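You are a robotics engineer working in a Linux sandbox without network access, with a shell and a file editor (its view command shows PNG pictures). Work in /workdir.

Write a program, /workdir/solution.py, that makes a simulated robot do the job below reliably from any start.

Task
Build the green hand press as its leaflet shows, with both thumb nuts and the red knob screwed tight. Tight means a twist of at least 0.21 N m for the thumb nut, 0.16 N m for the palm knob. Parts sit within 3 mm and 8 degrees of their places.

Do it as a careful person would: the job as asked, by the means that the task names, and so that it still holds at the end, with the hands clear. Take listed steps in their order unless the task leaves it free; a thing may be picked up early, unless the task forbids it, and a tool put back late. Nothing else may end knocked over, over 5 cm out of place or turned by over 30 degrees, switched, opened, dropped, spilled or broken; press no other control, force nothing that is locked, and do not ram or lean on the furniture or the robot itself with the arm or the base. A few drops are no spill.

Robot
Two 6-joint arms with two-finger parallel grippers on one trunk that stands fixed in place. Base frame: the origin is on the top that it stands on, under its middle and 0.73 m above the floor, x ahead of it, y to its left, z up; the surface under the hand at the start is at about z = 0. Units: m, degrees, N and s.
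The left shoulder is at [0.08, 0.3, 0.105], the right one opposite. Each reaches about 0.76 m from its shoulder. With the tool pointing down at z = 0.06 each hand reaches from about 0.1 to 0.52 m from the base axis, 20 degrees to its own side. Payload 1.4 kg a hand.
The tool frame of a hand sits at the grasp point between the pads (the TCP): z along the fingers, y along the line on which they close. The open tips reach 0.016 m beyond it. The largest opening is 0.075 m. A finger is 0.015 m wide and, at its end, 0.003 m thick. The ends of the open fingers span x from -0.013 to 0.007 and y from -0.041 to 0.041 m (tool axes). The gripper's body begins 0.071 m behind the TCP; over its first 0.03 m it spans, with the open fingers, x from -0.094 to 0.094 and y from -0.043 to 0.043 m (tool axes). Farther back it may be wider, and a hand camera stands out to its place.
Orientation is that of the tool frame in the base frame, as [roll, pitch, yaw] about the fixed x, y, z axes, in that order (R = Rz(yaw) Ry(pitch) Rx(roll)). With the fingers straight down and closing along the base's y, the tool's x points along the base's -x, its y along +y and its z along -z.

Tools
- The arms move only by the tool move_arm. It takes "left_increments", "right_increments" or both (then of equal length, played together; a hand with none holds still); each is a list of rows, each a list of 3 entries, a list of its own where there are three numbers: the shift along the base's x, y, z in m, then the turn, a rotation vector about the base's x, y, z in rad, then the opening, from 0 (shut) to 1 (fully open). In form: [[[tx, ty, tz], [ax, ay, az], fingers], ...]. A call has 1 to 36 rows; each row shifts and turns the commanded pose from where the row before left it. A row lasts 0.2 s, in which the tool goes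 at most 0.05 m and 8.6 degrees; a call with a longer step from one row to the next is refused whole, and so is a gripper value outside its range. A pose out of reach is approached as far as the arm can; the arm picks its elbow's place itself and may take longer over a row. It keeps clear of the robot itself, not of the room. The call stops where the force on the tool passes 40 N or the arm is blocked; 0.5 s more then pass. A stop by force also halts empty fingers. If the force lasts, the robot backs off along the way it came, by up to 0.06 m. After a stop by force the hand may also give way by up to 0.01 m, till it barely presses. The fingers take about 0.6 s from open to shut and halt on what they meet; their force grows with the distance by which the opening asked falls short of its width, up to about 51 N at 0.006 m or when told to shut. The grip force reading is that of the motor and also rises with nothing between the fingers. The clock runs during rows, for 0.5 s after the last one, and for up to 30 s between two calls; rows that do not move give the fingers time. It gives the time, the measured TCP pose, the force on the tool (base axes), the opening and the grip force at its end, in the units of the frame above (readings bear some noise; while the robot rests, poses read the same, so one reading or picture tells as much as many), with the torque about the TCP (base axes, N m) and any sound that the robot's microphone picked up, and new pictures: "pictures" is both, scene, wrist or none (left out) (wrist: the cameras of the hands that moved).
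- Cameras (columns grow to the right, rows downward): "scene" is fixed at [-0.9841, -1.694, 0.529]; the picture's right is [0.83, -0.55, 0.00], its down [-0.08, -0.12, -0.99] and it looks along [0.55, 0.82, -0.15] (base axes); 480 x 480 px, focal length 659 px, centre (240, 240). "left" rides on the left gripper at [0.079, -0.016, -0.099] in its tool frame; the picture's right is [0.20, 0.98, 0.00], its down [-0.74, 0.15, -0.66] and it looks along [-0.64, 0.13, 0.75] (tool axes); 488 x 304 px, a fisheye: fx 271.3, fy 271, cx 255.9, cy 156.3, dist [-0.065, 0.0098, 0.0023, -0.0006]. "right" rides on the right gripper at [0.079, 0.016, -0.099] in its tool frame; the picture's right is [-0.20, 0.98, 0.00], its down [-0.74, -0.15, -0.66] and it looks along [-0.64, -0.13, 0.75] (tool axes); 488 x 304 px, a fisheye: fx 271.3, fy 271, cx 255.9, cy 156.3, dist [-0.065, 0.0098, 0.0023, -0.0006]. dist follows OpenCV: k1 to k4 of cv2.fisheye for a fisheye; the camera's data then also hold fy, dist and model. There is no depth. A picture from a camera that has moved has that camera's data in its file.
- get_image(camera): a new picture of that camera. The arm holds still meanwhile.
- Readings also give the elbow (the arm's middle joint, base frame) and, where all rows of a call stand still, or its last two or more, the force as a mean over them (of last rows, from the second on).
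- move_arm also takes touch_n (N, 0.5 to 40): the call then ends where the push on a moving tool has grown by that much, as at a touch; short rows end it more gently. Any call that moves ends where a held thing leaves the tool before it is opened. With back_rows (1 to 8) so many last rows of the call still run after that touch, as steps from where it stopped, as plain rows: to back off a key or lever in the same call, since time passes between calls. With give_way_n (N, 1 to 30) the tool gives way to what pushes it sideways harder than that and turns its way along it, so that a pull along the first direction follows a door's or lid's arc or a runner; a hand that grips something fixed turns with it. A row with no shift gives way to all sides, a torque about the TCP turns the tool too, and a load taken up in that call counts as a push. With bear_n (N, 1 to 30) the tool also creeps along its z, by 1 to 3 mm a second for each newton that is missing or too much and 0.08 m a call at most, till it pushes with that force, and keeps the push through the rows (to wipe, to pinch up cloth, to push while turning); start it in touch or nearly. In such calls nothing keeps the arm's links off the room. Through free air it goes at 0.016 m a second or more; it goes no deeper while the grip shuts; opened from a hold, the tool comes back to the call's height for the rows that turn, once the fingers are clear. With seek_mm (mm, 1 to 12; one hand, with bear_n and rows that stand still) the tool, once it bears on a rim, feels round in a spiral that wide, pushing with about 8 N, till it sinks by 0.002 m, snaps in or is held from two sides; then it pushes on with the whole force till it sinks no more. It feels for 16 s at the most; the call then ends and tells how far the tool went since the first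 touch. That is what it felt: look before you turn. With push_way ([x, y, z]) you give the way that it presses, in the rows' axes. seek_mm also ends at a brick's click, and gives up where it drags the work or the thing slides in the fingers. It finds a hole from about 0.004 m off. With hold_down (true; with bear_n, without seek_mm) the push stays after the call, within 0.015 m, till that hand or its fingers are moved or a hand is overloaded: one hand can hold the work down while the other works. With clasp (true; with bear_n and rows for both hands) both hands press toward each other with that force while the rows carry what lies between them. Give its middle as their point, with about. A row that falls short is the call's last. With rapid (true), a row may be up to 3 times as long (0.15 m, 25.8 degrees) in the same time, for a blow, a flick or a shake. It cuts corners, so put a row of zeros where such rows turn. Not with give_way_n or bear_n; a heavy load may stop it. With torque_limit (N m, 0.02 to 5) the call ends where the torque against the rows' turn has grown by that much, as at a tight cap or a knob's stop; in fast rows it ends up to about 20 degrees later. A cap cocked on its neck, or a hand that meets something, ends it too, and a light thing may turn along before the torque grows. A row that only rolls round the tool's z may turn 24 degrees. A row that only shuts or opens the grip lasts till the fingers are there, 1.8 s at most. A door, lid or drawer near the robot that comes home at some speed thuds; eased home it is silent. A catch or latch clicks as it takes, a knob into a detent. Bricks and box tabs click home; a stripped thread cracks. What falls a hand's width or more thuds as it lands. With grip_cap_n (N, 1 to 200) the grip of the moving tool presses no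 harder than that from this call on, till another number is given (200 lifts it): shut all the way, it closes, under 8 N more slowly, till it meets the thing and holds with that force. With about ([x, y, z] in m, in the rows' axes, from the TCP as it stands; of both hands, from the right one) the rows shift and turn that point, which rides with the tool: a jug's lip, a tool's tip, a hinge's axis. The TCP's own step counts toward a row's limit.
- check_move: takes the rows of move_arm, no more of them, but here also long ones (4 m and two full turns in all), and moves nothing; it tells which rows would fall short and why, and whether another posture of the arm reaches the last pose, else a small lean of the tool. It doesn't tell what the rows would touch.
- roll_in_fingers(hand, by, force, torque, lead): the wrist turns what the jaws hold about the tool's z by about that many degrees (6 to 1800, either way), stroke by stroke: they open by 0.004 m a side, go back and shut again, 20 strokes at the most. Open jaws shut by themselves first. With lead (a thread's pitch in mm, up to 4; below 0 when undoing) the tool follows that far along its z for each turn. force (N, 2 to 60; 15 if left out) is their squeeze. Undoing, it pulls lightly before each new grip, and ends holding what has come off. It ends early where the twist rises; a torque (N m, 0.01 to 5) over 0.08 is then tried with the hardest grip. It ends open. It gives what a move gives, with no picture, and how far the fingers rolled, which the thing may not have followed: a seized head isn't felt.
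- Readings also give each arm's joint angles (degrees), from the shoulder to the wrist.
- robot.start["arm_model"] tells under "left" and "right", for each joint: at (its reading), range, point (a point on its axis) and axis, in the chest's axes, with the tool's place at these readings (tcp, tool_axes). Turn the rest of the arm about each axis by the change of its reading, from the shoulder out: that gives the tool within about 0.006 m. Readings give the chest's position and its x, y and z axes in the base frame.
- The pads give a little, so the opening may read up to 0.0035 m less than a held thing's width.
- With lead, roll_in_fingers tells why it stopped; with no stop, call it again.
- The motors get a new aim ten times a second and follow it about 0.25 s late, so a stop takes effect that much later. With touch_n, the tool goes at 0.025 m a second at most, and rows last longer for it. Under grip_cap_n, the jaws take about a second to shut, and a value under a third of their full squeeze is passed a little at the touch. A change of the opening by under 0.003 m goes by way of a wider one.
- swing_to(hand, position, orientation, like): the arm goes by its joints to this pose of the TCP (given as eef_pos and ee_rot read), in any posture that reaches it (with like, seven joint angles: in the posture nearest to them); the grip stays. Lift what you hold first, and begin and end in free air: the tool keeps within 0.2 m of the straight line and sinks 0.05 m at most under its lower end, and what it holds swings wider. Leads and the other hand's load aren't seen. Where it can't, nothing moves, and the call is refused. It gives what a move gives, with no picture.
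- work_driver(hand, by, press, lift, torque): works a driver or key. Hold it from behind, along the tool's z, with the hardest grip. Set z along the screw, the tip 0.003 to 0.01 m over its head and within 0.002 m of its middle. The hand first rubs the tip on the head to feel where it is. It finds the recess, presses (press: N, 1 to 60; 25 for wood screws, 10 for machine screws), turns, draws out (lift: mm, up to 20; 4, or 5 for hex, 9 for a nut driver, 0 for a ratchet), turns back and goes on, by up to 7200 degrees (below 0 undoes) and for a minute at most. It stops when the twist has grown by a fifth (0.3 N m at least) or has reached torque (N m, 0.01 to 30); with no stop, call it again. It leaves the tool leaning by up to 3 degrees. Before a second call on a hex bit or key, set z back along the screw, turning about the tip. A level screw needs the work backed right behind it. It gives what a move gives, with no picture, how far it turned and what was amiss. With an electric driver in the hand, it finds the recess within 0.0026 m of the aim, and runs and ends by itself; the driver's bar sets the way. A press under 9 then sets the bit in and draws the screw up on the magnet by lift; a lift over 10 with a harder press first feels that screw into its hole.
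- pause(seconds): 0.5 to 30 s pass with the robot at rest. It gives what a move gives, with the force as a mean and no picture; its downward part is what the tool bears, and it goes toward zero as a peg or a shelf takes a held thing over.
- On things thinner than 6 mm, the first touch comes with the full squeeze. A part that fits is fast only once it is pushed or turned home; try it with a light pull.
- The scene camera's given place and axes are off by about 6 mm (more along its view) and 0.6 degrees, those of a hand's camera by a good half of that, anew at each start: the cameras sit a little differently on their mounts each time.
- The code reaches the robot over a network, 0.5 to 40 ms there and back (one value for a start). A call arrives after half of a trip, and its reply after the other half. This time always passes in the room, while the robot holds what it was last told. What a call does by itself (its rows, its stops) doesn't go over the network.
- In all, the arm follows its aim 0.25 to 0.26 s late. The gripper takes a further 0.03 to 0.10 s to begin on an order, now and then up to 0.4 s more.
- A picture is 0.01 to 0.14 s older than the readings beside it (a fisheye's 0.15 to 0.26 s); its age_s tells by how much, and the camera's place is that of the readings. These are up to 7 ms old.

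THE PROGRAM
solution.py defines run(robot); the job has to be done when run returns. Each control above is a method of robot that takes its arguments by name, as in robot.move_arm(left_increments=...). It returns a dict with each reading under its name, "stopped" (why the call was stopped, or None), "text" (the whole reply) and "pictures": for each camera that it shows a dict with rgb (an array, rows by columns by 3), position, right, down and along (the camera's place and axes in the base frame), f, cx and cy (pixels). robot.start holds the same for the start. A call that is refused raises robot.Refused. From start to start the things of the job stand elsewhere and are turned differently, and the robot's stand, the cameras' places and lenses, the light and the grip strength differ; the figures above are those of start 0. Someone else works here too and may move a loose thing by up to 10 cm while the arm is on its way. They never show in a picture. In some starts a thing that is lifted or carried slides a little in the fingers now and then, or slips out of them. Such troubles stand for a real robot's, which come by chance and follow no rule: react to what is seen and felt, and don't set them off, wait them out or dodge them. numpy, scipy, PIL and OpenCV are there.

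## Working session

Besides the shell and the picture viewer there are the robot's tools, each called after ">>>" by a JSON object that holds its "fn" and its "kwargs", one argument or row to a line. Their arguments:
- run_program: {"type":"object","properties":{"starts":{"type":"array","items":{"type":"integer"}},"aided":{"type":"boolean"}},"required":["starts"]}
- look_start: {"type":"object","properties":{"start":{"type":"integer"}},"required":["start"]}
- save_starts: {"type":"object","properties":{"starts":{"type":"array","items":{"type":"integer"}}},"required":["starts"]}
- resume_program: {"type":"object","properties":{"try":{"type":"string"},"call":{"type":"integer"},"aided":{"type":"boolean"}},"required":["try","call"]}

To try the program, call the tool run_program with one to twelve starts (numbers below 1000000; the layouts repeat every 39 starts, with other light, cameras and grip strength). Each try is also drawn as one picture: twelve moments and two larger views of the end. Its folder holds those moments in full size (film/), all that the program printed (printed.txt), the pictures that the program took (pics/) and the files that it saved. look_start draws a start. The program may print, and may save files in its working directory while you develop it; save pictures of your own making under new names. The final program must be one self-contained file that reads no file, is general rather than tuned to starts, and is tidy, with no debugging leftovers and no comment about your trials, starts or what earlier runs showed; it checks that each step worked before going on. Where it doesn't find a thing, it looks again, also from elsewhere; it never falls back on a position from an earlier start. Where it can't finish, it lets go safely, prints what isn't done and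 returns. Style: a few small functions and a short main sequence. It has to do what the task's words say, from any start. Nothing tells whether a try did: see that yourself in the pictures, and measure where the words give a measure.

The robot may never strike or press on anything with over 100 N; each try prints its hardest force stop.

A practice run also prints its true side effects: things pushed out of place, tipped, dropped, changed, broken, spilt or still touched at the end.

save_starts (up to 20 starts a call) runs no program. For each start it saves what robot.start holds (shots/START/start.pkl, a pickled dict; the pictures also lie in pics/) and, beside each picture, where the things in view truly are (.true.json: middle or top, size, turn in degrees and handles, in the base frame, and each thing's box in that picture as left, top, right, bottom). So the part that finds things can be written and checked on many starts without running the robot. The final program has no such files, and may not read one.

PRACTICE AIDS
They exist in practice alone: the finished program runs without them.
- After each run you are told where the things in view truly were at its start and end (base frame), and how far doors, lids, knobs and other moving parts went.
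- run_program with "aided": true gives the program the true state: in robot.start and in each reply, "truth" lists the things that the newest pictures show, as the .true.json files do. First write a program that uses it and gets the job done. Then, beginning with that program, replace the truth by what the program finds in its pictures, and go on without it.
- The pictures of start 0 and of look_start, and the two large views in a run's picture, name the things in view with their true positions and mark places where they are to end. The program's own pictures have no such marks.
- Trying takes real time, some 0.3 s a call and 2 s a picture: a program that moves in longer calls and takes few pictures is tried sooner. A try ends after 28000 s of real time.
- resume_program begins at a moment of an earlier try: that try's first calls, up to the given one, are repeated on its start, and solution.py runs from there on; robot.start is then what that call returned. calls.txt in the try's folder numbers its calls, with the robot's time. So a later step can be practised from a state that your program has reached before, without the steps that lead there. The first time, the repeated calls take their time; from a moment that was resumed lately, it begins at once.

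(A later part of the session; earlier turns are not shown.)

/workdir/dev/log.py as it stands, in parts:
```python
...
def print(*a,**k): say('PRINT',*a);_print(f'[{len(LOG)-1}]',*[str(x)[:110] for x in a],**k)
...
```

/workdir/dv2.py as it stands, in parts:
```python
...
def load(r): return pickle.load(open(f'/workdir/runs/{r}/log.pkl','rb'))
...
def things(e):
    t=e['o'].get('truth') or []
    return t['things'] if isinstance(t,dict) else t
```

```bash
cd /workdir; cat dev/log.py dev/m2.py lg.sh show.py tr.py dv2.py ed.py mont.py; ls runs | tail -12; ls runs/026_start0
```

```text
# ---- dev logging
import pickle,io,base64,time,traceback
LOG=[];FITS=[];LAST=[];EV=[];_print=print
np.set_printoptions(precision=2,suppress=True,linewidth=200)
def sh(M): return np.r_[M[:3,3],Rotation.from_matrix(M[:3,:3]).as_euler('xyz',degrees=True)]
def say(*a): _print(f'[{len(LOG)-1}]',*a,file=TXT)
TXT=open('dev.txt','w',buffering=1)
class Rec:
    def __init__(s,robot): s.r=robot;s.start=robot.start;s.Refused=robot.Refused;s.tag='';LOG.append(dict(tag='start',call='start',k={},o=robot.start))
    def __getattr__(s,name):
        def f(**k):
            o=getattr(s.r,name)(**k);LOG.append(dict(tag=s.tag,call=name,k=k,o=o))
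            if o.get('stopped'): say('   stopped:',name,o['stopped'][:150])
            snd=[l for l in o.get('text','').split('\n') if 'sound' in l or 'hear' in l]
            if snd: say('   ',snd)
            return o
        return f
KINDS=[BASE,DIE,SPRING,RAM,COLLAR,BRIDGE,NUT,KNOB]
_fit=fit
def fit(view,solids,pose,spread,covers=(),tries=3):
    f=_fit(view,solids,pose,spread,covers,tries);k=[k for k in KINDS if k.solids is solids]
    if k:
        say('  fit',k[0].name,f'q{f.quality:.2f} n{f.size:.0f}','moved',sh(inv(pose)@f.pose));LAST.append((k[0].name,f.quality,f.size,f.pose,f.view.pose,np.array(spread)))
        e=visible_edges(view.lens,solids,f.M,[(o,inv(view.pose)@N,1.5) for o,N in covers])
        FITS.append((max(i for i,l in enumerate(LOG) if l['call'] in('get_image','start')),k[0].name,f.quality,view.lens.project(apply(f.M,e[0]))))
    return f
def traced(name,show=lambda r,*a:''):
    g=globals()[name]
    def f(*a,**k):
        if name in('pick','put_down','let_go'): say(name,*[x.kind.name for x in a if hasattr(x,'kind')],last('clock'))
        r=g(*a,**k);t=show(r,*a)
        if t: say(' ->',name,t)
        return r
    globals()[name]=f
def pitch_of(g): return round(np.arctan2(-g[2,0],-g[2,2])/DEG)
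def checkpoint(room,name):
    st=dict(built=[(p.kind.name,p.pose) for p in room.built],loose=[(p.kind.name,p.pose) for p in room.loose],bare=np.packbits(room.bare),floor=room.floor,
      arms=[dict(side=a.side,chain=a.chain.__dict__,as_read=a.as_read.__dict__,load=a.load and (a.load.kind.name,a.load.pose),**{k:getattr(a,k) for k in('q','limits','aim','mount','given_mount','opening','table_hue','gap')}) for a in room.arms])
    pickle.dump(st,open(f'state_{name}_{len(LOG)-1+CALL0}.pkl','wb'))
def restore(robot,st):
    K={k.name:k for k in KINDS};room=Room();room.floor=st['floor']
    room.built,room.loose=[[Part(K[n],p) for n,p in st[k]] for k in('built','loose')]
    room.bare=np.unpackbits(st['bare'])[:room.bare.size].reshape(room.bare.shape)>0;room.chart([])
    for d in st['arms']:
        a=Arm.__new__(Arm);a.__dict__.update(d);a.chain,a.as_read=Chain.__new__(Chain),Chain.__new__(Chain);a.chain.__dict__.update(d['chain']);a.as_read.__dict__.update(d['as_read']);a.robot,a.room=robot,room
        if (a.chain.home==a.as_read.home).all(): a.chain=a.as_read
        if robot: a.note(robot.start)
        a.load=d['load'] and Part(K[d['load'][0]],d['load'][1]);room.arms.append(a)
    room.arms[0].look()
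    return room
def save():
    pickle.dump(LOG,open('log.pkl','wb'));pickle.dump(EV,open('ev.pkl','wb'));pickle.dump(FITS,open('fits.pkl','wb'))

def print(*a,**k): say('PRINT',*a);_print(f'[{len(LOG)-1}]',*[str(x)[:110] for x in a],**k)
NAMES={'die':'brass die','ram':'press ram','bridge':'press bridge','spring':'return spring','collar':'stop collar','thumb nut':'thumb nut','knob':'palm knob'}
def true_near(kind,pose):
    t=next((l['o']['truth'] for l in LOG[::-1] if l['o'].get('truth') is not None),[]);t=t['things'] if isinstance(t,dict) else t
    t=[(np.array(x['centre'])*1000,x['yaw'],x['tilt']) for x in t if x['name']==NAMES[kind.name]]
    return min(t,key=lambda x:norm(x[0]-pose[:3,3])) if t else None
def last(k): return next(l['o'][k] for l in LOG[::-1] if k in l['o'])
def event(tag,arm,step,home,**k):
    pose=arm.tool@arm.load.pose;t=true_near(step.kind,pose)
    EV.append(dict(tag=tag,i=len(LOG)-1,step=LEAFLET.index(step),home=home,pose=pose,tool=arm.tool,true=t,force=arm.force,fits=LAST[-3:],clock=last('clock'),**k))
    return f"{sh(inv(home)@pose)+[0,0,step.z,0,0,0]} F {arm.force} true {t} t{last('clock')}"
traced('choose_grip',lambda r,arm,part,step=0:f'{part.kind.name} {part.pose[:2,3]} merit {r[0]:.1f} pitch {pitch_of(r[1])} at {r[1][:3,3]} q {r[2]/DEG} direct {r[3]}')
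traced('calibrate',lambda r,arm,ff,bf,*a:f'{(arm.as_read.home-arm.chain.home)/DEG} {sh(r)}\n{np.array([sh(inv(r)@f.pose) for f in bf])}' if len(bf)>5 else '')
traced('find_parts',lambda r,arm,*a:f'wall {arm.room.wall} '+' '.join(f'{p.kind.name}{p.pose[:2,3]}' for p in arm.room.loose))
traced('locate',lambda r,view,part,reach:f'{sh(r)} true {true_near(part.kind,r)}')
traced('sight',lambda r,arm,step:event('sight',arm,step,r)+f' in hand {sh(arm.load.pose)} gap {arm.gap:.1f}')
traced('lower',lambda r,arm,step,home,h:f'to {h} short {r:.1f} '+event('lower',arm,step,home,h=h,short=r))
traced('next_aside',lambda r,m:f'{len(m)} {r}')
traced('pass_gate',lambda r,arm,step,gate:f'{step.kind.name} {gate}')
def mtraced(c,name,show):
    g=getattr(c,name)
    def f(s,*a,**k):
        r=g(s,*a,**k);t=show(r,s,*a)
        if t: say(' ->',name,t)
        return r
    setattr(c,name,f)
mtraced(Screwing,'swivel',lambda r,s,d:d and f"to {d} {s.rise:.1f}: {np.array(s.where())} F {s.arm.force} T {s.arm.torque} g {s.arm.gap:.1f}/{last('left_finger_force')} {true_near(s.kind,s.axis)} t{last('clock')}")
_note=Arm.note
def note(s,o): s.force=np.array(o[s.side+'_force']);return _note(s,o)
Arm.note=note
traced('in_place',lambda r,view,step:f"{step.kind.name} {r} true {true_near(step.kind,seat_of(step,view.arm.room.built[0].pose))} t{last('clock')}")
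traced('longest_stroke',lambda r,*a:f'{r[0]/DEG} {r[1]}')
for n in('pick','put_down','let_go','lookout'): traced(n)
_settle=Arm.settle
def settle(s,goal,tip=PINCH,*a,**k):
    n=len(LOG);r=_settle(s,goal,tip,*a,**k);say('    settle',len(LOG)-n,'left',(apply(s.tool,tip[None])-apply(goal,tip[None]))[0],turn_of(s.tool@inv(goal))/DEG,'F',s.force)
    return r
Arm.settle=settle

def run(robot):
    robot=Rec(robot)
    try:
        if STATE: room=restore(robot,STATE);left,right=room.arms
        else:
            room=Room();left,right=Arm(robot,'left',room),Arm(robot,'right',room)
            right.follow(joint_line(right.q,right.tucked(right.q)))
            views=[];get_bearings(left,views);find_parts(left,views,LEAFLET);checkpoint(room,0)
        for i in range(len(room.built)-1,10):
            do_step(left,LEAFLET[i]);checkpoint(room,i+1)
        retire(room.arms)
    except Exception: traceback.print_exc(limit=-2)
    finally: save();print('built',len(room.built)-1,'cpu',time.process_time())
#!/bin/bash
# lg.sh run 'exclude regex' [width]
grep -v "$2" /workdir/runs/$1/dev.txt | sed 's/array//g; s/np.float[0-9]*//g; s/  */ /g; s/\[ /[/g; s/\. *\]/]/g; s/\.,/,/g; s/-> //; s/[()]//g; s/stopped: move_arm stopped in//; s/; the commanded.*//' | cut -c1-${3:-150}
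# show.py run [name filter] [first last]  -> tmp/a.png of fits
import sys
from dv2 import *
r=sys.argv[1];L=load(r);F=pickle.load(open(f'runs/{r}/fits.pkl','rb'))
lo,hi=int(sys.argv[2]),int(sys.argv[3]);z=float(sys.argv[4]) if len(sys.argv)>4 else 2;cols=int(sys.argv[5]) if len(sys.argv)>5 else 3
ims=[];lab=[]
for i,e in enumerate(L):
    if lo<=i<=hi and e['call']=='get_image':
        p=list(e['o']['pictures'].values())[0];im=cv2.resize(cv2.convertScaleAbs(p['rgb'][:,:,::-1],alpha=1.25),None,fx=z,fy=z,interpolation=cv2.INTER_CUBIC)
        fs={f[1]:f for f in sorted(F,key=lambda f:f[2]) if f[0]==i}
        for k,f in enumerate(fs.values()):
            for u in f[3]: cv2.circle(im,tuple(((u+.5)*z*16-8).astype(int)),12,[(255,0,255),(255,255,0),(0,0,255)][k%3],-1,cv2.LINE_AA,4)
        if z>1.2: im=im[:int(230*z),int(130*z):int(390*z)]
        ims.append(im);lab.append(f'{i} '+' '.join(f'{f[1]} {f[2]:.2f}' for f in fs.values()))
mont(ims,'tmp/a.png',cols,1,lab)
# tr.py run first last [side]: trace of calls
import sys
from dv2 import *
from core import *
L=load(sys.argv[1]);side=sys.argv[4] if len(sys.argv)>4 else 'left'
for i,e in enumerate(L):
    o=e['o']
    if int(sys.argv[2])<=i<=int(sys.argv[3]) and side+'_eef_pos' in o:
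        rows=e['k'].get(side+'_increments',[]);d=np.sum([r[0] for r in rows],0)*1000 if rows else ''
        k={a:b for a,b in e['k'].items() if 'increments' not in a and a not in('pictures','seconds','hand')}
        print(i,e['call'][:5],len(rows),np.round(d,1) if rows else '',k or '',f"t{o['clock']}",np.array(o[side+'_eef_pos'])*1000,o[side+'_ee_rot'],'F',o[side+'_force'],'T',o[side+'_wrist_torque'],f"g{o[side+'_finger_gap']*1000:.1f}/{o[side+'_finger_force']}",(o['stopped'] or '')[:60])
import pickle,cv2,numpy as np
from mont import mont
np.set_printoptions(precision=2,suppress=True,linewidth=200)
def load(r): return pickle.load(open(f'/workdir/runs/{r}/log.pkl','rb'))
def pics(L,side='left'): return [(i,e['o']['pictures'][side]) for i,e in enumerate(L) if side in (e['o'].get('pictures') or {})]
import glob,core
class Fake:
    def __init__(s,L): s.start=L[0]['o']
SURV=['008_start0','008_start6']+[f'009_start{k}' for k in(3,5,7,9,12,13,20,21,24,34)]
def views(L,arm=None,side='left'):
    arm=arm or core.Arm(Fake(L),side,core.Room());V=[]
    for i,e in enumerate(L):
        if side+'_eef_pos' in e['o']: arm.note(e['o'])
        if side in (e['o'].get('pictures') or {}):
            v=core.View(arm,e['o']['pictures'][side]);v.i=i;v.tag=e['tag'];v.truth=e['o'].get('truth');V.append(v)
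    return arm,V
def truth(L):
    th={}
    for e in L:
        t=e['o'].get('truth') or []
        for x in (t['things'] if isinstance(t,dict) else t): th[(x['name'],tuple(x['centre']))]=x
    return list(th.values())
def ortho(v,z=0,res=2,x=(0,700),y=(-300,850)):
    X,Y=np.meshgrid(np.arange(x[1],x[0],-res),np.arange(y[1],y[0],-res),indexing='ij')
    uv=v.lens.project(core.apply(core.inv(v.pose),np.stack([X,Y,X*0+z],-1).astype(float))).astype(np.float32)
    return cv2.remap(v.rgb,uv,None,cv2.INTER_LINEAR)
def draw(f,solids=None,covers=(),z=4,pad=12,crop=True,M=None):
    v=f.view;M=f.M if M is None else M
    e=core.visible_edges(v.lens,solids,M,[(o,core.inv(v.pose)@N,1.5) for o,N in covers]);uv=v.lens.project(core.apply(M,e[0]))
    im=cv2.resize(cv2.convertScaleAbs(v.rgb[:,:,::-1],alpha=1.3),None,fx=z,fy=z,interpolation=cv2.INTER_CUBIC)
    for p in uv: cv2.circle(im,tuple(((p+.5)*z*16-8).astype(int)),16,(255,0,255),-1,cv2.LINE_AA,4)
    if not crop or not len(uv): return im
    a=np.maximum(uv.min(0)-pad,0).astype(int)*z;b=(uv.max(0)+pad).astype(int)*z
    return im[a[1]:b[1],a[0]:b[0]]
def sh(M):
    return np.r_[M[:3,3],core.Rotation.from_matrix(M[:3,:3]).as_euler('xyz',degrees=True)]
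NAMES={'die':'brass die','ram':'press ram','bridge':'press bridge','spring':'return spring','collar':'stop collar','thumb nut':'thumb nut','knob':'palm knob'}
PAL=dict(table=(40,70,110),green=(0,200,0),blue=(255,0,0),yellow=(0,255,255),red=(0,0,255),steel=(200,200,200),black=(120,0,120))
def classes(v):
    im=np.zeros_like(v.rgb)
    for k,c in PAL.items(): im[v.colours[k]&v.colours['usable']]=c
    return im
import base64,os
def state(run,k=0):
    """room from a checkpoint (offline)"""
    src=open('/workdir/dev/log.py').read();g=dict(vars(core));
    exec(src[src.index('KINDS='):src.index('_fit=fit')]+src[src.index('def restore'):src.index('def save')].replace('room.arms[0].look()',''),g)
    return g['restore'](None,pickle.load(open(glob.glob(f'/workdir/runs/{run}/state_{k}_*.pkl')[0],'rb')))
def view_at(L,i,arm):
    for e in L[:i+1]:
        if arm.side+'_eef_pos' in e['o']: arm.note(e['o'])
    return core.View(arm,L[i]['o']['pictures'][arm.side])
def things(e):
    t=e['o'].get('truth') or []
    return t['things'] if isinstance(t,dict) else t
def sub(f,a,b):
    s=open(f).read();assert s.count(a)==1,(f,a,s.count(a));open(f,'w').write(s.replace(a,b))
def block(f,a,b,new):
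    s=open(f).read();i=s.index(a);j=s.index(b,i) if b else len(s);open(f,'w').write(s[:i]+new+s[j:])
import sys,cv2,numpy as np
def mont(files,out,cols,scale=1.0,labels=None):
    ims=[cv2.imread(f) if isinstance(f,str) else f for f in files]
    ims=[cv2.resize(i,None,fx=scale,fy=scale,interpolation=cv2.INTER_CUBIC if scale>1 else cv2.INTER_AREA) for i in ims]
    h=max(i.shape[0] for i in ims); w=max(i.shape[1] for i in ims)
    rows=(len(ims)+cols-1)//cols
    M=np.zeros((rows*h,cols*w,3),np.uint8)
    for k,i in enumerate(ims):
        M[k//cols*h:k//cols*h+i.shape[0],k%cols*w:k%cols*w+i.shape[1]]=i
        l=labels[k] if labels else (files[k][-28:] if isinstance(files[k],str) else str(k))
        cv2.putText(M,l,(k%cols*w+3,k//cols*h+14),0,0.45,(0,255,255),1)
    cv2.imwrite(out,M)
if __name__=='__main__':
    mont(sys.argv[4:],sys.argv[1],int(sys.argv[2]),float(sys.argv[3]))
018_start3
019_start3
020_start3
021_start3
022_start3
023_start3
024_start3
025_start3
026_start0
026_start13
026_start20
026_start5
calls.txt
dev.txt
ev.pkl
film
film.png
fits.pkl
log.pkl
pics
printed.txt
solution.py
state_0_50.pkl
state_10_1044.pkl
state_1_113.pkl
state_2_169.pkl
state_3_212.pkl
state_4_263.pkl
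state_5_323.pkl
state_6_368.pkl
state_7_432.pkl
state_8_557.pkl
state_9_682.pkl
```

```bash
cd /workdir; ./lg.sh 026_start0 'fit \|settle\|next_aside\|lookout' 190 | sed -n '/^\[43[0-9]\]/,$p' | grep -v 'swivel to [12][0-9][0-9] \|lower' | head -90
```

```text
[432] in_place bridge 0.9035608679545628, 0.6980091148956584, [-0.01, -0.14, 0.32, 0. , 0. , -0.01] true [348, 187, 102], 90.0, 0 t629.1
[433] choose_grip thumb nut [400. -5] merit 6.7 pitch 0 at [-0.64 0.77 18.5 ] q [-41.72 57.86 32.64 87.6 1.11 -7.36] direct True
[433] choose_grip thumb nut [180. 202.5] merit 6.7 pitch 0 at [-0.94 0.34 18.5 ] q [-33.25 -12.49 131.05 64.43 1.05 14.27] direct True
[436] locate [398.87 -3.48 0.28 -0.02 -0.05 0] true [400, -1, 7], 97.0, 0
[437] pick thumb nut 636.9
[439] PRINT the thumb nut is not where it was seen
[458] find_parts wall 500.0 knob[332.5 -75] thumb nut[180. 202.5] thumb nut[472.5 62.5]
[459] choose_grip thumb nut [180. 202.5] merit 6.7 pitch 0 at [-0.94 0.34 18.5 ] q [-33.25 -12.49 131.05 64.43 1.05 14.27] direct True
[459] choose_grip thumb nut [472.5 62.5] merit 6.7 pitch 0 at [0.64 0.77 18.5 ] q [-34.36 53.36 41.75 87.6 1.07 -94.65] direct True
[463] locate [180.49 201.19 0.36 0.01 -0. -0] true [182, 202, 7], 47.0, 0
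[464] pick thumb nut 695.3
[466] locate [181.08 201.31 0.6 -0.01 0.02 -0] true [182, 202, 7], 47.0, 0
[473] longest_stroke [-22.17 15.73 81.24 86.19 1.19 92.8 ] 210
[479] sight [-2.68 -3.77 132.35 -0.46 0.14 -0.05] F [-1. 1.3 -2.1] true [350, 129, 141], 137.0, 1 t716.5 in hand [-0.14 0.02 18.12 179.89 -0.2 159.97] gap 26.5
[483] sight [2.64 4.67 122.75 0.08 -0.35 -0.05] F [1. -0.5 -0.8] true [342, 134, 131], 137.0, 0 t721.9 in hand [-0.15 0.06 18.16 179.89 -0.2 159.97] gap 26.5
[486] sight [2.49 4.16 118.4 -0.4 -0.17 -0.06] F [1.1 2.3 11.6] true [342, 134, 127], 137.0, 1 t724.9 in hand [-0.19 0.09 18.19 179.89 -0.2 159.97] gap 26.5
[489] sight [1.22 2.32 125.82 -0.49 -0.17 -0.07] F [-2.6 0.5 -1.2] true [344, 133, 134], 137.0, 1 t727.2 in hand [-0.16 0.12 18.17 179.89 -0.2 159.97] gap 26.5
[492] sight [0.82 0.72 119.66 0.24 -0.54 -0.06] F [0.2 -1.2 1.1] true [346, 132, 128], 137.0, 0 t731.7 in hand [-0.14 0.08 18.13 179.89 -0.2 159.97] gap 26.5
[495] sight [2.21 -1.29 119.04 0.16 -0.55 -0.02] F [0.6 -0.6 0.1] true [348, 133, 128], 137.0, 0 t736.1 in hand [-0.18 0.04 18.17 179.89 -0.2 159.97] gap 26.5
[497] pass_gate thumb nut 121
[541]  row 12 left hand: the torque grew by the amount asked
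[545] swivel to 3 -3.0: [1.51 -4.61] F [-3.1 -0.1 0.5] T [-0.13, -0.34, 0.12] g 26.9/51.0 [348, 133, 115], 131.0, 0 t839.2
[546] swivel to 6 -3.0: [4.41 -4.56] F [-3.8 0.4 0.7] T [-0.09, -0.35, 0.18] g 26.9/50.7 [348, 133, 114], 129.0, 0 t840.2
[547] swivel to 9 -3.0: [6.62 -4.43] F [0.7 -1.2 0.1] T [0.17, 0.21, 0.2] g 26.9/50.6 [348, 133, 114], 126.0, 0 t841.1
[548] swivel to 12 -3.0: [9.82 -4.64] F [-2.8 -0.8 -0.5] T [-0.11, -0.3, 0.25] g 26.9/51.4 [348, 133, 114], 123.0, 0 t842.0
[549] swivel to 15 -3.0: [11.93 -4.59] F [-2.2 -1.3 0.1] T [0.24, 0.29, 0.26] g 26.9/51.2 [348, 133, 114], 121.0, 0 t843.0
[550] swivel to 18 -3.0: [15.54 -4.35] F [-4.4 -1. -4.4] T [-0.15, -0.28, 0.33] g 26.9/50.9 [348, 133, 114], 118.0, 0 t843.9
[551] swivel to 21 -3.0: [17.64 -4.35] F [-4. -1.4 -3.2] T [-0.01, -0.11, 0.41] g 26.9/51.1 [348, 133, 114], 116.0, 0 t844.8
[552] swivel to 24 -3.0: [20.34 -4.38] F [-4.4 -0.7 -3.6] T [-0.09, -0.22, 0.48] g 26.9/51.0 [348, 133, 114], 113.0, 0 t845.8
[553] swivel to 27 -3.0: [22.95 -4.02] F [-4.1 -0.1 -4.3] T [0.01, -0.1, 0.52] g 26.9/51.0 [348, 133, 114], 112.0, 0 t846.7
[553] let_go 846.7
[557] in_place thumb nut 0.6790216725648152, 0.7587373167981961, [-0.41, 0.15, 1.61, -0. , -0. , 0] true [348, 133, 114], 111.0, 0 t850.0
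[558] choose_grip thumb nut [472.5 62.5] merit 6.7 pitch 0 at [0.64 0.77 18.5 ] q [-34.36 53.36 41.75 87.6 1.07 -94.65] direct True
[563] locate [474.04 64.78 0.01 0.03 -0.01 -0] true [474, 67, 7], 96.0, 0
[564] pick thumb nut 863.6
[566] locate [472.86 64.79 0.01 0.04 -0.02 -0] true [474, 67, 7], 96.0, 0
[574] longest_stroke [-3.25 6.76 92.17 84.13 1.1 93.91] 210
[581] sight [-3.45 1.69 134.43 0.34 0.31 0.01] F [-0.2 -0.6 -0.6] true [351, 243, 142], -45.0, 1 t893.6 in hand [-1. -0.08 16.94 -179.92 -0.02 50.01] gap 26.4
[586] sight [3.6 -3.79 124.54 -0.17 -0.23 0.02] F [0.2 -1.1 0.8] true [342, 242, 133], -45.0, 0 t902.1 in hand [-1.38 -0.14 17.19 -179.92 -0.02 50.01] gap 26.4
[589] sight [4.43 -3.67 119.77 -0.11 -0.27 -0.08] F [-0.9 2. 11.5] true [341, 242, 128], -45.0, 0 t905.2 in hand [-1.57 -0.1 17.43 -179.92 -0.02 50.01] gap 26.4
[592] sight [2.89 -2.43 125.82 0.12 0.03 -0.05] F [-2.1 0.7 -1.7] true [343, 242, 134], -45.0, 0 t907.6 in hand [-1.72 -0.05 17.57 -179.92 -0.02 50.01] gap 26.4
[595] sight [-0.11 -1.46 123.78 0.02 -0.12 -0.01] F [-0.1 -0.8 0.2] true [346, 243, 132], -45.0, 0 t912.1 in hand [-1.83 -0.03 17.75 -179.91 -0.02 50.01] gap 26.4
[599] sight [0.63 -2.22 118.87 0.42 0.08 -0.08] F [-1.2 3.3 18.6] true [345, 243, 127], -44.0, 1 t916.7 in hand [-1.93 -0. 17.84 -179.91 -0.02 50.01] gap 26.4
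[602] sight [0.27 0.2 125.89 0.43 0.05 -0.03] F [-1.4 -0.3 -0.5] true [347, 241, 135], -45.0, 1 t919.1 in hand [-2.01 0.05 17.95 -179.91 -0.02 50.01] gap 26.4
[605] sight [-0.1 -0.67 122.87 -0.06 -0.2 -0] F [0. 0. 0.2] true [347, 242, 132], -45.0, 0 t923.7 in hand [-2.12 0.06 18.05 -179.91 -0.02 50.01] gap 26.4
[609] sight [-0.04 -0.7 118.66 0.44 -0.23 -0.06] F [-0.7 1.7 15] true [346, 242, 127], -44.0, 1 t928.1 in hand [-2.15 0.06 18.12 -179.91 -0.02 50.01] gap 26.4
[612] sight [-0.75 0.74 125.18 0.44 -0.09 -0.06] F [-0.4 0.7 -2.2] true [348, 242, 134], -45.0, 1 t930.4 in hand [-2.19 0.07 18.16 -179.91 -0.02 50.01] gap 26.4
[617] sight [-1.47 -1.96 122.23 0.02 0. -0.03] F [1.2 -0.2 0] true [347, 244, 131], -45.0, 0 t941.2 in hand [-2.3 0.08 18.26 -179.91 -0.02 50.01] gap 26.4
[620] sight [-1.21 -2.04 118.51 0.05 0.09 -0.02] F [0. 1.6 10.4] true [346, 243, 127], -45.0, 0 t944.0 in hand [-2.33 0.12 18.31 -179.91 -0.02 50.01] gap 26.4
[623] sight [-2.81 0.02 125.18 0.41 0.33 0.01] F [-0.9 -0.2 -0.7] true [349, 243, 134], -45.0, 1 t946.3 in hand [-2.38 0.11 18.36 -179.91 -0.02 50.01] gap 26.4
[626] sight [-1.74 -0.46 121.9 -0.09 0.05 -0] F [1.5 -0.6 -0.5] true [349, 243, 131], -44.0, 0 t950.8 in hand [-2.39 0.1 18.38 -179.91 -0.02 50.01] gap 26.4
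[628] pass_gate thumb nut 121
[672]  row 8 left hand: the torque grew by the amount asked
[676] swivel to 3 -3.0: [-3.03 -4.11] F [-3. 0.8 -0.1] T [-0.09, -0.37, 0.33] g 26.9/51.3 [348, 243, 114], -61.0, 0 t1052.2
[677] swivel to 6 -3.0: [-0.73 -4.12] F [-0.5 -0.9 0.1] T [0.01, -0.08, 0.36] g 26.9/50.6 [348, 243, 114], -64.0, 0 t1053.3
[678] swivel to 9 -3.0: [1.86 -4.01] F [-2.3 0. 0.5] T [-0.02, -0.27, 0.49] g 26.9/51.0 [348, 243, 114], -66.0, 0 t1054.5
[678] let_go 1054.5
[682] in_place thumb nut 0.6726225971810186, 0.7732769044740024, [-0.14, -0.25, -1.02, -0. , -0. , 0] true [348, 243, 114], -66.0, 0 t1057.5
[683] choose_grip knob [332.5 -75] merit 8.6 pitch 5 at [-1.2 1.43 18.87] q [-52.6 56.59 31.32 87.6 1.27 3.61] direct True
[688] locate [333.08 -73.55 0.82 -0.02 -0.02 0] true [334, -71, 15], 162.0, 0
[689] pick knob 1070.1
[691] locate [332.58 -74.05 0.58 -0.01 -0.01 0] true [334, -71, 15], 162.0, 0
[698] longest_stroke [-15.65 7.73 84.39 87.6 4.4 96.76] 210
[704] sight [-1.93 0.67 155.95 -1.69 -2.05 0.02] F [-0.3 1.4 -2.1] true [347, 182, 175], -73.0, 5 t1093.7 in hand [-4.04 1.09 20.02 -177.28 3.26 130.78] gap 38.9
[709] sight [4.3 2.57 149.43 0.1 -0.16 -0.02] F [2.2 0. 0] true [342, 186, 167], -73.0, 6 t1102.3 in hand [-4.12 1.47 19.9 -177.28 3.26 130.78] gap 38.9
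[712] sight [4.79 3.92 142.89 -0.07 0.09 -0.04] F [0.3 0. 6.4] true [341, 186, 161], -73.0, 6 t1105.5 in hand [-4.1 1.78 19.9 -177.28 3.26 130.78] gap 38.9
[715] sight [3. 2.73 152.65 -0.29 0.42 -0.05] F [-1.6 0.1 -1.4] true [343, 185, 170], -73.0, 7 t1107.8 in hand [-3.79 1.67 19.6 -177.29 3.27 130.78] gap 38.9
[720] sight [1.68 -1. 146.05 -0.1 0.09 -0.05] F [0.7 0.4 0.3] true [347, 187, 164], -73.0, 6 t1116.5 in hand [-3.69 1.71 19.47 -177.29 3.27 130.78] gap 38.9
[724] sight [1.16 -1.4 140.21 -0.23 0.64 -0.07] F [-0.1 2.1 12.8] true [347, 188, 158], -73.0, 6 t1120.7 in hand [-3.41 1.76 19.43 -177.29 3.27 130.78] gap 38.9
[727] sight [0.62 -3.14 148.43 -0.36 0.8 -0.04] F [-1.6 -0.2 -1.3] true [349, 188, 167], -73.0, 6 t1123.0 in hand [-3.19 1.74 19.07 -177.29 3.27 130.78] gap 38.9
[731] sight [1.8 -1.28 146.1 0.13 0.16 0.01] F [1.2 -0.5 0] true [347, 188, 164], -73.0, 5 t1130.7 in hand [-3.12 1.77 19.01 -177.29 3.27 130.78] gap 38.9
[734] sight [2.63 -3.08 147.03 0.03 0.08 -0.01] F [0.9 0.2 0.2] true [348, 189, 164], -73.0, 5 t1135.2 in hand [-2.94 1.6 18.69 -177.29 3.27 130.78] gap 38.9
[738] sight [1.01 -0.97 140.81 -0.17 0.57 -0.05] F [-0.1 1.8 12.5] true [347, 188, 158], -73.0, 6 t1139.7 in hand [-2.9 1.76 18.76 -177.29 3.27 130.78] gap 38.9
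[741] sight [0.7 -2.71 149.45 -0.35 0.8 -0] F [-0.7 0.4 -1.2] true [349, 188, 167], -73.0, 6 t1142.0 in hand [-2.88 1.74 18.65 -177.29 3.27 130.78] gap 38.9
[744] sight [1.95 -1.91 146.87 0.04 0.08 -0.05] F [0.8 -0.5 0.5] true [348, 188, 164], -73.0, 5 t1146.5 in hand [-2.89 1.66 18.58 -177.29 3.27 130.78] gap 38.9
[748] sight [1.13 -0.8 140.73 -0.16 0.58 -0.08] F [0.3 1.9 13.1] true [347, 188, 158], -73.0, 6 t1150.8 in hand [-2.83 1.77 18.74 -177.29 3.27 130.78] gap 38.9
[751] sight [0.25 -2.71 150.33 -0.3 0.71 -0.07] F [-1.4 0.3 -0.8] true [350, 188, 168], -73.0, 6 t1153.2 in hand [-2.88 1.79 18.67 -177.29 3.27 130.78] gap 38.9
[754] sight [1. -2.63 146.26 -0.04 0.28 -0.05] F [0.6 -0.1 0] true [349, 188, 163], -73.0, 6 t1157.6 in hand [-2.87 1.77 18.66 -177.29 3.27 130.78] gap 38.9
[757] sight [2.41 -2. 146.71 0.08 0.12 -0.06] F [1.7 -0.2 -0.5] true [347, 189, 163], -73.0, 5 t1162.2 in hand [-2.89 1.7 18.64 -177.29 3.27 130.78] gap 38.9
[761] sight [1.39 -1.08 140.23 0.03 0.49 -0.02] F [-0.3 1.4 12.6] true [347, 188, 158], -73.0, 6 t1166.5 in hand [-2.82 1.67 18.62 -177.29 3.27 130.78] gap 38.9
[764] sight [0.36 -2.85 149.66 -0.24 0.78 0.01] F [-1. 0.3 -0.9] true [349, 188, 167], -73.0, 6 t1168.9 in hand [-2.87 1.74 18.61 -177.29 3.27 130.78] gap 38.9
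[768] sight [2.56 -2.27 146.82 -0.03 0.15 -0.02] F [0. -0.8 0.3] true [347, 189, 164], -73.0, 5 t1176.6 in hand [-2.78 1.43 18.32 -177.29 3.27 130.78] gap 38.9
[772] sight [1.03 -1.35 141.38 -0.07 0.8 -0.02] F [0.3 1.4 12.8] true [347, 188, 158], -73.0, 6 t1181.1 in hand [-2.56 1.4 18.22 -177.29 3.27 130.78] gap 38.9
[775] sight [0.17 -2.93 151.19 -0.16 0.85 0.01] F [-1.4 0.5 -1.3] true [349, 188, 168], -73.0, 6 t1183.5 in hand [-2.73 1.62 18.35 -177.29 3.27 130.78] gap 38.9
[778] sight [2. -3.51 146.9 -0.04 0.14 -0.07] F [0.4 -0.2 0.1] true [349, 189, 164], -72.0, 5 t1188.0 in hand [-2.74 1.45 18.31 -177.29 3.27 130.78] gap 38.9
[782] sight [1.29 -0.86 141.25 -0.14 0.86 -0.01] F [0.2 1.6 13.1] true [347, 188, 158], -73.0, 6 t1192.4 in hand [-2.75 1.64 18.5 -177.29 3.26 130.78] gap 38.9
[785] sight [0.9 -2.29 150.5 -0.23 0.91 -0] F [-2.1 -0.5 -1.3] true [349, 188, 168], -73.0, 6 t1194.8 in hand [-2.79 1.74 18.54 -177.3 3.26 130.78] gap 38.9
[788] sight [2.2 -2.66 147.18 -0.12 0.07 -0.05] F [0.9 0.7 0.4] true [348, 189, 164], -73.0, 5 t1199.2 in hand [-2.85 1.62 18.46 -177.3 3.26 130.78] gap 38.9
[792] sight [1.3 -1.23 140.98 -0.03 0.56 -0.06] F [0. 2.3 12.2] true [347, 188, 158], -72.0, 6 t1203.8 in hand [-2.6 1.41 18.24 -177.3 3.26 130.78] gap 38.9
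[795] sight [0.68 -3.09 149.57 -0.23 0.8 -0] F [-0.9 0.4 -1.6] true [349, 188, 167], -72.0, 6 t1206.2 in hand [-2.8 1.69 18.51 -177.3 3.26 130.78] gap 38.9
```

```bash
cd /workdir; ./lg.sh 026_start0 'fit \|settle\|next_aside\|lookout' 190 | sed -n '/^\[86[0-9]\]/,$p' | grep -v 'swivel to [12][0-9][0-9] \|lower' | cut -c1-170 | head -60; python3 - <<'E'
from dv2 import *
L=load('026_start0')
for i in range(688,706):
    t=[x for x in things(L[i]) if x['name']=='palm knob']
    print(i,L[i]['call'],L[i]['o'].get('clock'),L[i]['o'].get('left_finger_gap'),[(x['centre'],x['tilt']) for x in t])
E
```

```text
[860] sight [-0.25 -4.59 150.51 -0.31 0.72 -0.02] F [-1.6 0. -0.8] true [351, 188, 167], -73.0, 6 t1279.0 in hand [-2.73 1.76 18.52 -177.3 3.26 130.78] gap 38.9
[864] sight [2.95 -1.36 146.64 0.02 0.07 -0.01] F [1.9 -0.7 -0.2] true [347, 189, 163], -73.0, 5 t1286.7 in hand [-2.75 1.64 18.43 -177.3 3.26 130.78] gap 38.9
[868] sight [1.01 -0.61 141.42 -0.28 1.03 0.01] F [0.6 1.2 13.7] true [347, 189, 158], -73.0, 7 t1291.1 in hand [-2.76 1.71 18.55 -177.3 3.26 130.78] gap 38.9
[869] PRINT the knob did not go on
[870] put_down 1293.8
[875]  row 9 left hand: the force on the tool changed by as much as was asked
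[875] let_go 1304.2
[894] find_parts wall 500.0 knob[372.5 367.5]
[895] choose_grip knob [372.5 367.5] merit 8.6 pitch 5 at [-1.84 -0.32 18.87] q [11.16 18.29 94.18 65.52 0.95 -0.15] direct True
[898] locate [369.58 368.4 0.05 -0.01 0.01 -0] true [370, 368, 15], -142.0, 0
[899] pick knob 1346.6
[901] locate [369.49 368.58 0.06 -0.02 -0.01 0] true [370, 368, 15], -142.0, 0
[907] longest_stroke [-15.71 7.89 84.36 87.6 5.02 96.18] 210
[913] sight [-0.47 1.1 156.85 -3.67 0.74 -0] F [-2. -0.5 -0.6] true [345, 187, 173], -74.0, 4 t1364.8 in hand [-2.17 0.07 19.46 179.16 -4.41 -170.01] gap 39.1
[919] sight [0.38 6.32 149.69 -2.09 0.05 -0.09] F [-1.2 0.7 -1.4] true [341, 189, 166], -74.0, 2 t1378.7 in hand [-2.45 0.16 19.77 179.16 -4.41 -170.01] gap 39.1
[923] sight [-1.63 5.53 150.09 -2.2 0.03 -0.04] F [0.2 0.1 0.2] true [341, 187, 166], -74.0, 2 t1386.2 in hand [-2.68 0.17 20.05 179.16 -4.41 -170.01] gap 39.1
[926] sight [-1.06 4.71 144.71 -1.06 0.02 -0.02] F [-1.5 1.4 11] true [341, 186, 161], -74.0, 1 t1389.5 in hand [-3.13 -0.01 20.67 179.16 -4.41 -170.01] gap 39.1
[929] sight [-0.25 5.69 149.63 -2.31 0.11 -0.03] F [-0.1 0.7 -1.6] true [341, 187, 166], -74.0, 2 t1391.7 in hand [-3.39 0.01 21.03 179.16 -4.41 -170.01] gap 39.1
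[934] sight [2.35 0.27 149.19 -2.19 0.06 -0.05] F [-0.7 0.2 0.3] true [347, 188, 166], -74.0, 2 t1402.3 in hand [-3.36 0.05 20.96 179.16 -4.41 -170.01] gap 39.1
[937] sight [2.4 0.7 141.75 -0.86 0.02 -0.05] F [0.5 -0.2 0.7] true [347, 188, 159], -74.0, 1 t1405.5 in hand [-3.38 0.04 21.1 179.16 -4.41 -170.01] gap 39.1
[940] sight [3.16 0.9 147.75 -2.2 0.07 -0.04] F [-0.8 -1.3 -0.6] true [347, 189, 165], -74.0, 2 t1407.8 in hand [-3.3 0.04 20.83 179.16 -4.41 -170.01] gap 39.1
[943] sight [3.94 0.81 147.56 -2. 0.08 -0.06] F [-0.3 -0.2 0.5] true [347, 190, 164], -74.0, 2 t1412.3 in hand [-3.35 0.06 20.98 179.16 -4.41 -170.01] gap 39.1
[947] sight [2.43 0.08 140.37 -0.56 0.31 -0.02] F [-0.2 -0.7 12.5] true [347, 188, 157], -74.0, 0 t1416.7 in hand [-3.19 0.1 20.84 179.16 -4.41 -170.01] gap 39.1
[950] sight [2.1 -0.58 146.98 -1.95 0.23 0.01] F [0.4 0.8 -0.6] true [348, 188, 164], -74.0, 2 t1419.0 in hand [-3.1 0.07 20.73 179.16 -4.41 -170.01] gap 39.1
[953] sight [3.63 1.53 147.35 -1.92 0.14 -0.07] F [-1.3 0.9 -0.8] true [346, 190, 164], -74.0, 2 t1423.4 in hand [-3.07 0.05 20.67 179.16 -4.41 -170.01] gap 39.1
[956] sight [2.48 0.28 144.83 -1.14 0.17 -0.07] F [-1.3 2.8 11] true [347, 189, 161], -74.0, 1 t1426.5 in hand [-3.01 0.05 20.64 179.16 -4.41 -170.01] gap 39.1
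[959] sight [3.07 1.39 146.77 -1.75 0.28 -0.08] F [1.2 0. -0.7] true [347, 189, 163], -74.0, 2 t1428.7 in hand [-3.11 0.04 20.76 179.16 -4.41 -170.01] gap 39.1
[962] sight [2.49 2.27 148.23 -1.93 0.14 -0.07] F [-0.7 1.2 0.3] true [345, 189, 165], -74.0, 2 t1433.3 in hand [-3.21 0.05 20.81 179.16 -4.41 -170.01] gap 39.1
[965] sight [1.48 2.84 144.52 -0.9 0.14 -0.01] F [0.8 1.3 13.2] true [344, 188, 161], -74.0, 1 t1436.4 in hand [-2.95 0.08 20.66 179.16 -4.4 -170.01] gap 39.1
[968] sight [1.26 3.59 146.05 -1.43 0.22 -0.09] F [-0.3 -0.1 -1.1] true [344, 188, 162], -74.0, 1 t1438.7 in hand [-2.82 0.09 20.53 179.16 -4.4 -170.01] gap 39.1
[974] sight [4.13 1.04 147.14 -1.65 0.08 -0.06] F [-1.3 0.2 -0.5] true [347, 191, 163], -74.0, 2 t1452.4 in hand [-3.01 0.03 20.6 179.16 -4.4 -170.01] gap 39.1
[977] sight [4.37 1.35 144.71 -1.03 0.07 -0.06] F [0.2 1. 13.9] true [347, 190, 161], -74.0, 1 t1455.6 in hand [-3.05 0.03 20.61 179.16 -4.4 -170.01] gap 39.1
[980] sight [4.14 2.98 147.21 -1.79 0.11 -0.05] F [0.9 0.4 0.2] true [345, 191, 164], -74.0, 2 t1458.0 in hand [-3.11 0.04 20.65 179.16 -4.4 -170.01] gap 39.1
[984] sight [3.16 -1.56 147.56 -2.15 0.09 -0.06] F [-0.1 -0.2 0.2] true [349, 188, 165], -74.0, 2 t1465.7 in hand [-3.07 0.07 20.71 179.16 -4.4 -170.01] gap 39.1
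[986] pass_gate knob 147
[1030]  row 5 left hand: the torque grew by the amount asked
[1034] swivel to 3 -3.0: [-1.59 -3.94] F [-1. -2.3 -0.2] T [-0.07, -0.02, 0.23] g 38.8/50.6 [349, 188, 150], -61.0, 0 t1572.0
[1035] swivel to 6 -3.0: [0.7 -3.94] F [-1.6 -0.9 1.3] T [-0.07, -0.02, 0.22] g 38.8/50.2 [349, 188, 150], -63.0, 1 t1573.2
[1036] swivel to 9 -3.0: [3.81 -3.7 ] F [-1.3 0.3 0.3] T [-0.11, 0.01, 0.27] g 38.8/50.6 [349, 188, 150], -66.0, 0 t1574.3
[1037] swivel to 12 -3.0: [6.61 -3.69] F [-1.4 -0.8 -0.8] T [-0.09, -0.02, 0.28] g 38.8/51.2 [349, 188, 150], -69.0, 1 t1575.4
[1038] swivel to 15 -3.0: [9.51 -3.78] F [-1.6 -1.1 -0.7] T [-0.07, 0.01, 0.28] g 38.8/51.0 [349, 188, 150], -72.0, 1 t1576.5
[1039] swivel to 18 -3.0: [12.31 -3.67] F [-2. 0. -0.1] T [-0.13, -0.01, 0.4] g 38.8/49.9 [349, 188, 150], -75.0, 0 t1577.7
[1040] swivel to 21 -3.0: [12.67 -3.68] F [-2.1 0.1 0.5] T [-0.02, 0.01, 0.81] g 38.8/50.9 [349, 188, 150], -75.0, 1 t1578.8
[1040] let_go 1578.8
[1044] in_place knob 0.625, 0.9467353951890034, [0.34, 0.09, -0.56, 0. , 0. , 0] true [348, 188, 150], -75.0, 0 t1581.8
[1047] PRINT built 10 cpu 118.57809853
688 get_image None None [([0.334, -0.071, 0.015], 0)]
689 move_arm 1070.1 0.0508 [([0.334, -0.071, 0.015], 0)]
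690 pause 1071.1 0.0508 [([0.334, -0.071, 0.015], 0)]
691 get_image None None [([0.334, -0.071, 0.015], 0)]
692 move_arm 1072.3 0.0508 [([0.334, -0.071, 0.015], 0)]
693 move_arm 1075.4 0.0508 [([0.334, -0.071, 0.015], 0)]
694 move_arm 1078.5 0.0508 [([0.334, -0.071, 0.015], 0)]
695 move_arm 1080.4 0.0508 [([0.334, -0.071, 0.015], 0)]
696 move_arm 1081.4 0.0508 [([0.334, -0.071, 0.015], 0)]
697 move_arm 1083.0 0.0389 [([0.334, -0.072, 0.015], 0)]
698 move_arm 1084.2 0.0389 [([0.336, -0.073, 0.066], 3)]
699 move_arm 1085.4 0.0389 [([0.336, -0.074, 0.112], 9)]
700 move_arm 1086.7 0.0389 [([0.334, -0.071, 0.125], 10)]
701 move_arm 1091.8 0.0389 [([0.345, 0.181, 0.18], 6)]
702 move_arm 1092.7 0.0389 [([0.347, 0.182, 0.175], 5)]
703 pause 1093.7 0.0389 [([0.347, 0.182, 0.175], 5)]
704 get_image None None [([0.347, 0.182, 0.175], 5)]
705 move_arm 1095.1 0.0389 [([0.342, 0.186, 0.17], 5)]
```

```bash
cd /workdir; ./lg.sh 026_start13 'settle\|next_aside\|lookout' 170 | sed -n '/in_place bridge/,$p' | grep -v 'swivel to \|lower\|sight\|fit base' | head -90
```

```text
[475] in_place bridge 0.9287545312148636, 0.8527070063694268, [-0.87, 0.54, -1.42, -0. , 0. , 0] true [347, 137, 102], 90.0, 0 t707.6
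[476] choose_grip thumb nut [395. 25] merit 6.7 pitch 0 at [0.17 0.98 18.5 ] q [-45.38 41.39 62.32 73.11 0.06 -54.62] direct True
[476] choose_grip thumb nut [500. -152.5] merit 6.8 pitch 40 at [-4.62 5.51 18.75] q [-46.27 57.8 39.2 39.87 -2.33 -2.86] direct True
[479] fit thumb nut q0.58 n44 moved [-1.48 1.99 0.43 -0.04 -0.05 0]
[479] locate [515.07 -163.96 0.43 -0.04 -0.05 0] true [500, -147, 7], -102.0, 0
[479] choose_grip thumb nut [395. 25] merit 6.7 pitch 0 at [0.17 0.98 18.5 ] q [-45.38 41.39 62.32 73.11 0.06 -54.62] direct True
[479] choose_grip thumb nut [515.07 -163.96] merit 4.2 pitch 45 at [-5. 5.96 18.28] q [-45.87 57.3 42.77 31.76 -2.84 -2.93] direct True
[483] fit thumb nut q0.85 n48 moved [-0.35 1.34 0.04 -0.01 -0. 0]
[483] locate [398.7 27.89 0.04 -0.01 -0. 0] true [396, 28, 7], 119.0, 0
[484] pick thumb nut 722.4
[486] fit thumb nut q0.64 n57 moved [0.91 2.34 0.34 -0.05 -0. -0]
[486] locate [398.66 26.79 0.34 -0.05 -0. 0] true [396, 28, 7], 119.0, 0
[493] longest_stroke [-31.34 17.46 77.91 81.6 0.22 91.14] 210
[499] fit thumb nut q0.69 n67 moved [0.12 0.07 -0.47 0. -0. -0]
[499] fit thumb nut q0.68 n68 moved [0.22 -0. -0.57 0.16 -0.59 -0]
[503] fit thumb nut q0.70 n68 moved [0.11 0.02 0.02 0. -0. -0]
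[503] fit thumb nut q0.69 n68 moved [0.24 -0.02 -0.02 0.18 -1.16 -0]
[507] fit thumb nut q0.71 n68 moved [-0.09 -0.03 0. 0. -0. -0]
[507] fit thumb nut q0.72 n68 moved [0.09 -0.02 -0.02 0.17 -0.88 -0]
[510] fit thumb nut q0.69 n68 moved [0.18 0.01 -0.05 0. 0. -0]
[510] fit thumb nut q0.70 n68 moved [0.18 -0.07 -0.08 0.2 -0.81 -0]
[513] fit thumb nut q0.69 n68 moved [-0.21 -0.04 0.02 0. -0. 0]
[513] fit thumb nut q0.68 n68 moved [-0.18 -0.03 -0.01 0.17 -0.19 -0]
[518] fit thumb nut q0.65 n68 moved [-0.02 -0.07 -0.09 0. -0. -0]
[518] fit thumb nut q0.65 n68 moved [0.03 -0.06 -0.13 0.16 -0.33 -0]
[520] pass_gate thumb nut 121
[568]  row 6 left hand: the torque grew by the amount asked
[578] let_go 893.8
[582] fit thumb nut q0.69 n57 moved [-0.47 -0. 0.52 -0.08 -0.12 0]
[582] in_place thumb nut 0.6921440887960945, 0.811340206185567, [-0.47, -0. , 0.52, -0. , -0. , -0] true [348, 83, 114], -107.0, 0 t897.2
[583] choose_grip thumb nut [515.07 -163.96] merit 4.2 pitch 45 at [-5. 5.96 18.28] q [-45.87 57.3 42.77 31.76 -2.84 -2.93] direct True
[587] PRINT the thumb nut is not where it was seen
[604] find_parts wall 450.0 knob[317.5 30] thumb nut[502.5 -152.5]
[605] choose_grip thumb nut [502.5 -152.5] merit 6.8 pitch 40 at [-4.62 5.51 18.75] q [-46.08 58.68 37.55 40.66 -2.45 -3] direct True
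[608] fit thumb nut q0.62 n49 moved [0.23 1.64 0.16 -0. 0.02 -0]
[608] locate [511.78 -154.31 0.16 -0. 0.02 -0] true [500, -147, 7], -102.0, 0
[609] pick thumb nut 947.8
[611] fit thumb nut q0.34 n64 moved [-2.58 -0.02 -0.06 -0.04 -0.01 0]
[611] locate [513.26 -157.78 -0.06 -0.04 -0.01 0] true [500, -147, 7], -102.0, 0
[614] fit thumb nut q0.32 n66 moved [-0.83 0.93 0.62 -0.07 -0.05 0]
[614] locate [518.92 -165.35 0.62 -0.07 -0.05 3.37] true [500, -147, 7], -102.0, 0
[622]  row 11 left hand: the force on the tool passed its limit at 43 N the readings are from after the stop
[622] PRINT the hand did not get down to the thumb nut: None
[638] find_parts wall 450.0 knob[312.5 32.5] thumb nut[502.5 -150]
[639] choose_grip thumb nut [502.5 -150] merit 6.8 pitch 40 at [-4.62 5.51 18.75] q [-45.9 57.77 39.25 39.86 -2.57 -3.15] direct True
[642] fit thumb nut q0.52 n52 moved [-0.23 2.56 0.51 -0.05 -0.03 0]
[642] locate [516.32 -163.39 0.51 -0.05 -0.03 0] true [500, -147, 7], -102.0, 0
[642] choose_grip thumb nut [516.32 -163.39] merit 4.2 pitch 45 at [-5. 5.96 18.28] q [-45.73 57.51 42.37 31.96 -2.97 -3.02] direct True
[646] PRINT the thumb nut is not where it was seen
[667] find_parts wall 450.0 knob[315. 30] thumb nut[500. -150]
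[668] choose_grip thumb nut [500. -150] merit 6.8 pitch 40 at [-4.62 5.51 18.75] q [-46.09 56.94 40.81 39.12 -2.45 -3] direct True
[671] fit thumb nut q0.63 n45 moved [-0.51 2.85 0.43 -0.04 -0.04 0]
[671] locate [516.04 -163.1 0.43 -0.04 -0.04 0] true [500, -147, 7], -102.0, 0
[671] choose_grip thumb nut [516.04 -163.1 ] merit 4.2 pitch 45 at [-5. 5.96 18.28] q [-45.73 57.33 42.71 31.8 -2.95 -3.02] direct True
[675] PRINT the thumb nut is not where it was seen
[697] find_parts wall 450.0 knob[317.5 27.5] thumb nut[502.5 -152.5]
[698] choose_grip thumb nut [502.5 -152.5] merit 6.8 pitch 40 at [-4.62 5.51 18.75] q [-46.08 58.68 37.55 40.66 -2.45 -3] direct True
[701] fit thumb nut q0.60 n53 moved [-0.3 0.32 0.28 -0.01 0.01 0]
[701] locate [508.75 -155.63 0.28 -0.01 0.01 -0] true [500, -147, 7], -102.0, 0
[702] pick thumb nut 1129.6
[704] fit thumb nut q0.31 n63 moved [-0.71 -0.1 0.32 -0.05 -0.05 0]
[704] locate [514.59 -161.68 0.32 -0.05 -0.05 0] true [500, -147, 7], -102.0, 0
[707] fit thumb nut q0.41 n70 moved [0.05 1.92 1.49 -0.08 -0.1 0]
[707] locate [513.69 -158.21 1.49 -0.08 -0.1 0.18] true [500, -147, 7], -102.0, 0
[714] longest_stroke [-36.58 6.7 92.98 82.61 39.95 98.38] 170
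[720] fit thumb nut q0.45 n54 moved [0.47 0.09 -0.63 -0. -0. -0]
[720] fit thumb nut q0.57 n53 moved [2.62 0.06 -0.83 -0.04 -1.93 0]
[727] fit thumb nut q0.43 n54 moved [0.03 0.04 -0.06 -0. -0. -0]
[727] fit thumb nut q0.57 n53 moved [1.92 0.05 -0.19 -0.06 -2.01 0]
[730] fit thumb nut q0.44 n54 moved [0.05 0.05 -0.03 -0. -0. -0]
[730] fit thumb nut q0.56 n53 moved [1.43 0.04 -0.06 -0.08 -1.92 0]
[733] fit thumb nut q0.43 n54 moved [0.2 0.06 -0.04 -0. -0. -0]
[733] fit thumb nut q0.57 n53 moved [1.61 0.04 -0.07 -0.07 -1.98 0]
[736] fit thumb nut q0.45 n55 moved [-0.16 0.04 0.02 -0. -0. -0]
[736] fit thumb nut q0.58 n53 moved [1.29 0.04 -0. -0.07 -1.96 0]
[740] fit thumb nut q0.48 n51 moved [0.08 0.06 0. -0. -0. -0]
[740] fit thumb nut q0.63 n48 moved [1.15 0.03 0.02 -0.08 -1.79 0]
[744] fit thumb nut q0.68 n47 moved [0.29 0.05 -0.05 -0. -0. -0]
[744] fit thumb nut q0.66 n47 moved [0.08 0.02 0. -0.04 -0.03 0]
[747] fit thumb nut q0.59 n53 moved [-0.05 0.02 0.02 -0. -0. -0]
[747] fit thumb nut q0.59 n53 moved [0.02 0.02 0. -0.04 -0.02 0]
[753] fit thumb nut q0.56 n53 moved [0.17 0.04 -0.06 -0. -0. 0]
[753] fit thumb nut q0.56 n53 moved [0.26 0.03 -0.08 -0.05 -0.03 0]
[757] fit thumb nut q0.65 n48 moved [-0.11 0.03 0.01 -0. -0. 0]
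[757] fit thumb nut q0.63 n48 moved [-0.01 0.03 -0.01 -0.03 -0.14 0]
[760] fit thumb nut q0.57 n54 moved [0.15 0.04 -0. -0. -0. -0]
[760] fit thumb nut q0.56 n54 moved [0.14 0.03 -0.01 -0.04 0. -0]
[763] fit thumb nut q0.53 n56 moved [0.23 0.05 -0.08 -0. -0. -0]
[763] fit thumb nut q0.53 n54 moved [-0.08 0.03 0. -0.04 -0.2 0]
[766] fit thumb nut q0.60 n49 moved [-0.29 0.02 0.06 -0. -0. -0]
```

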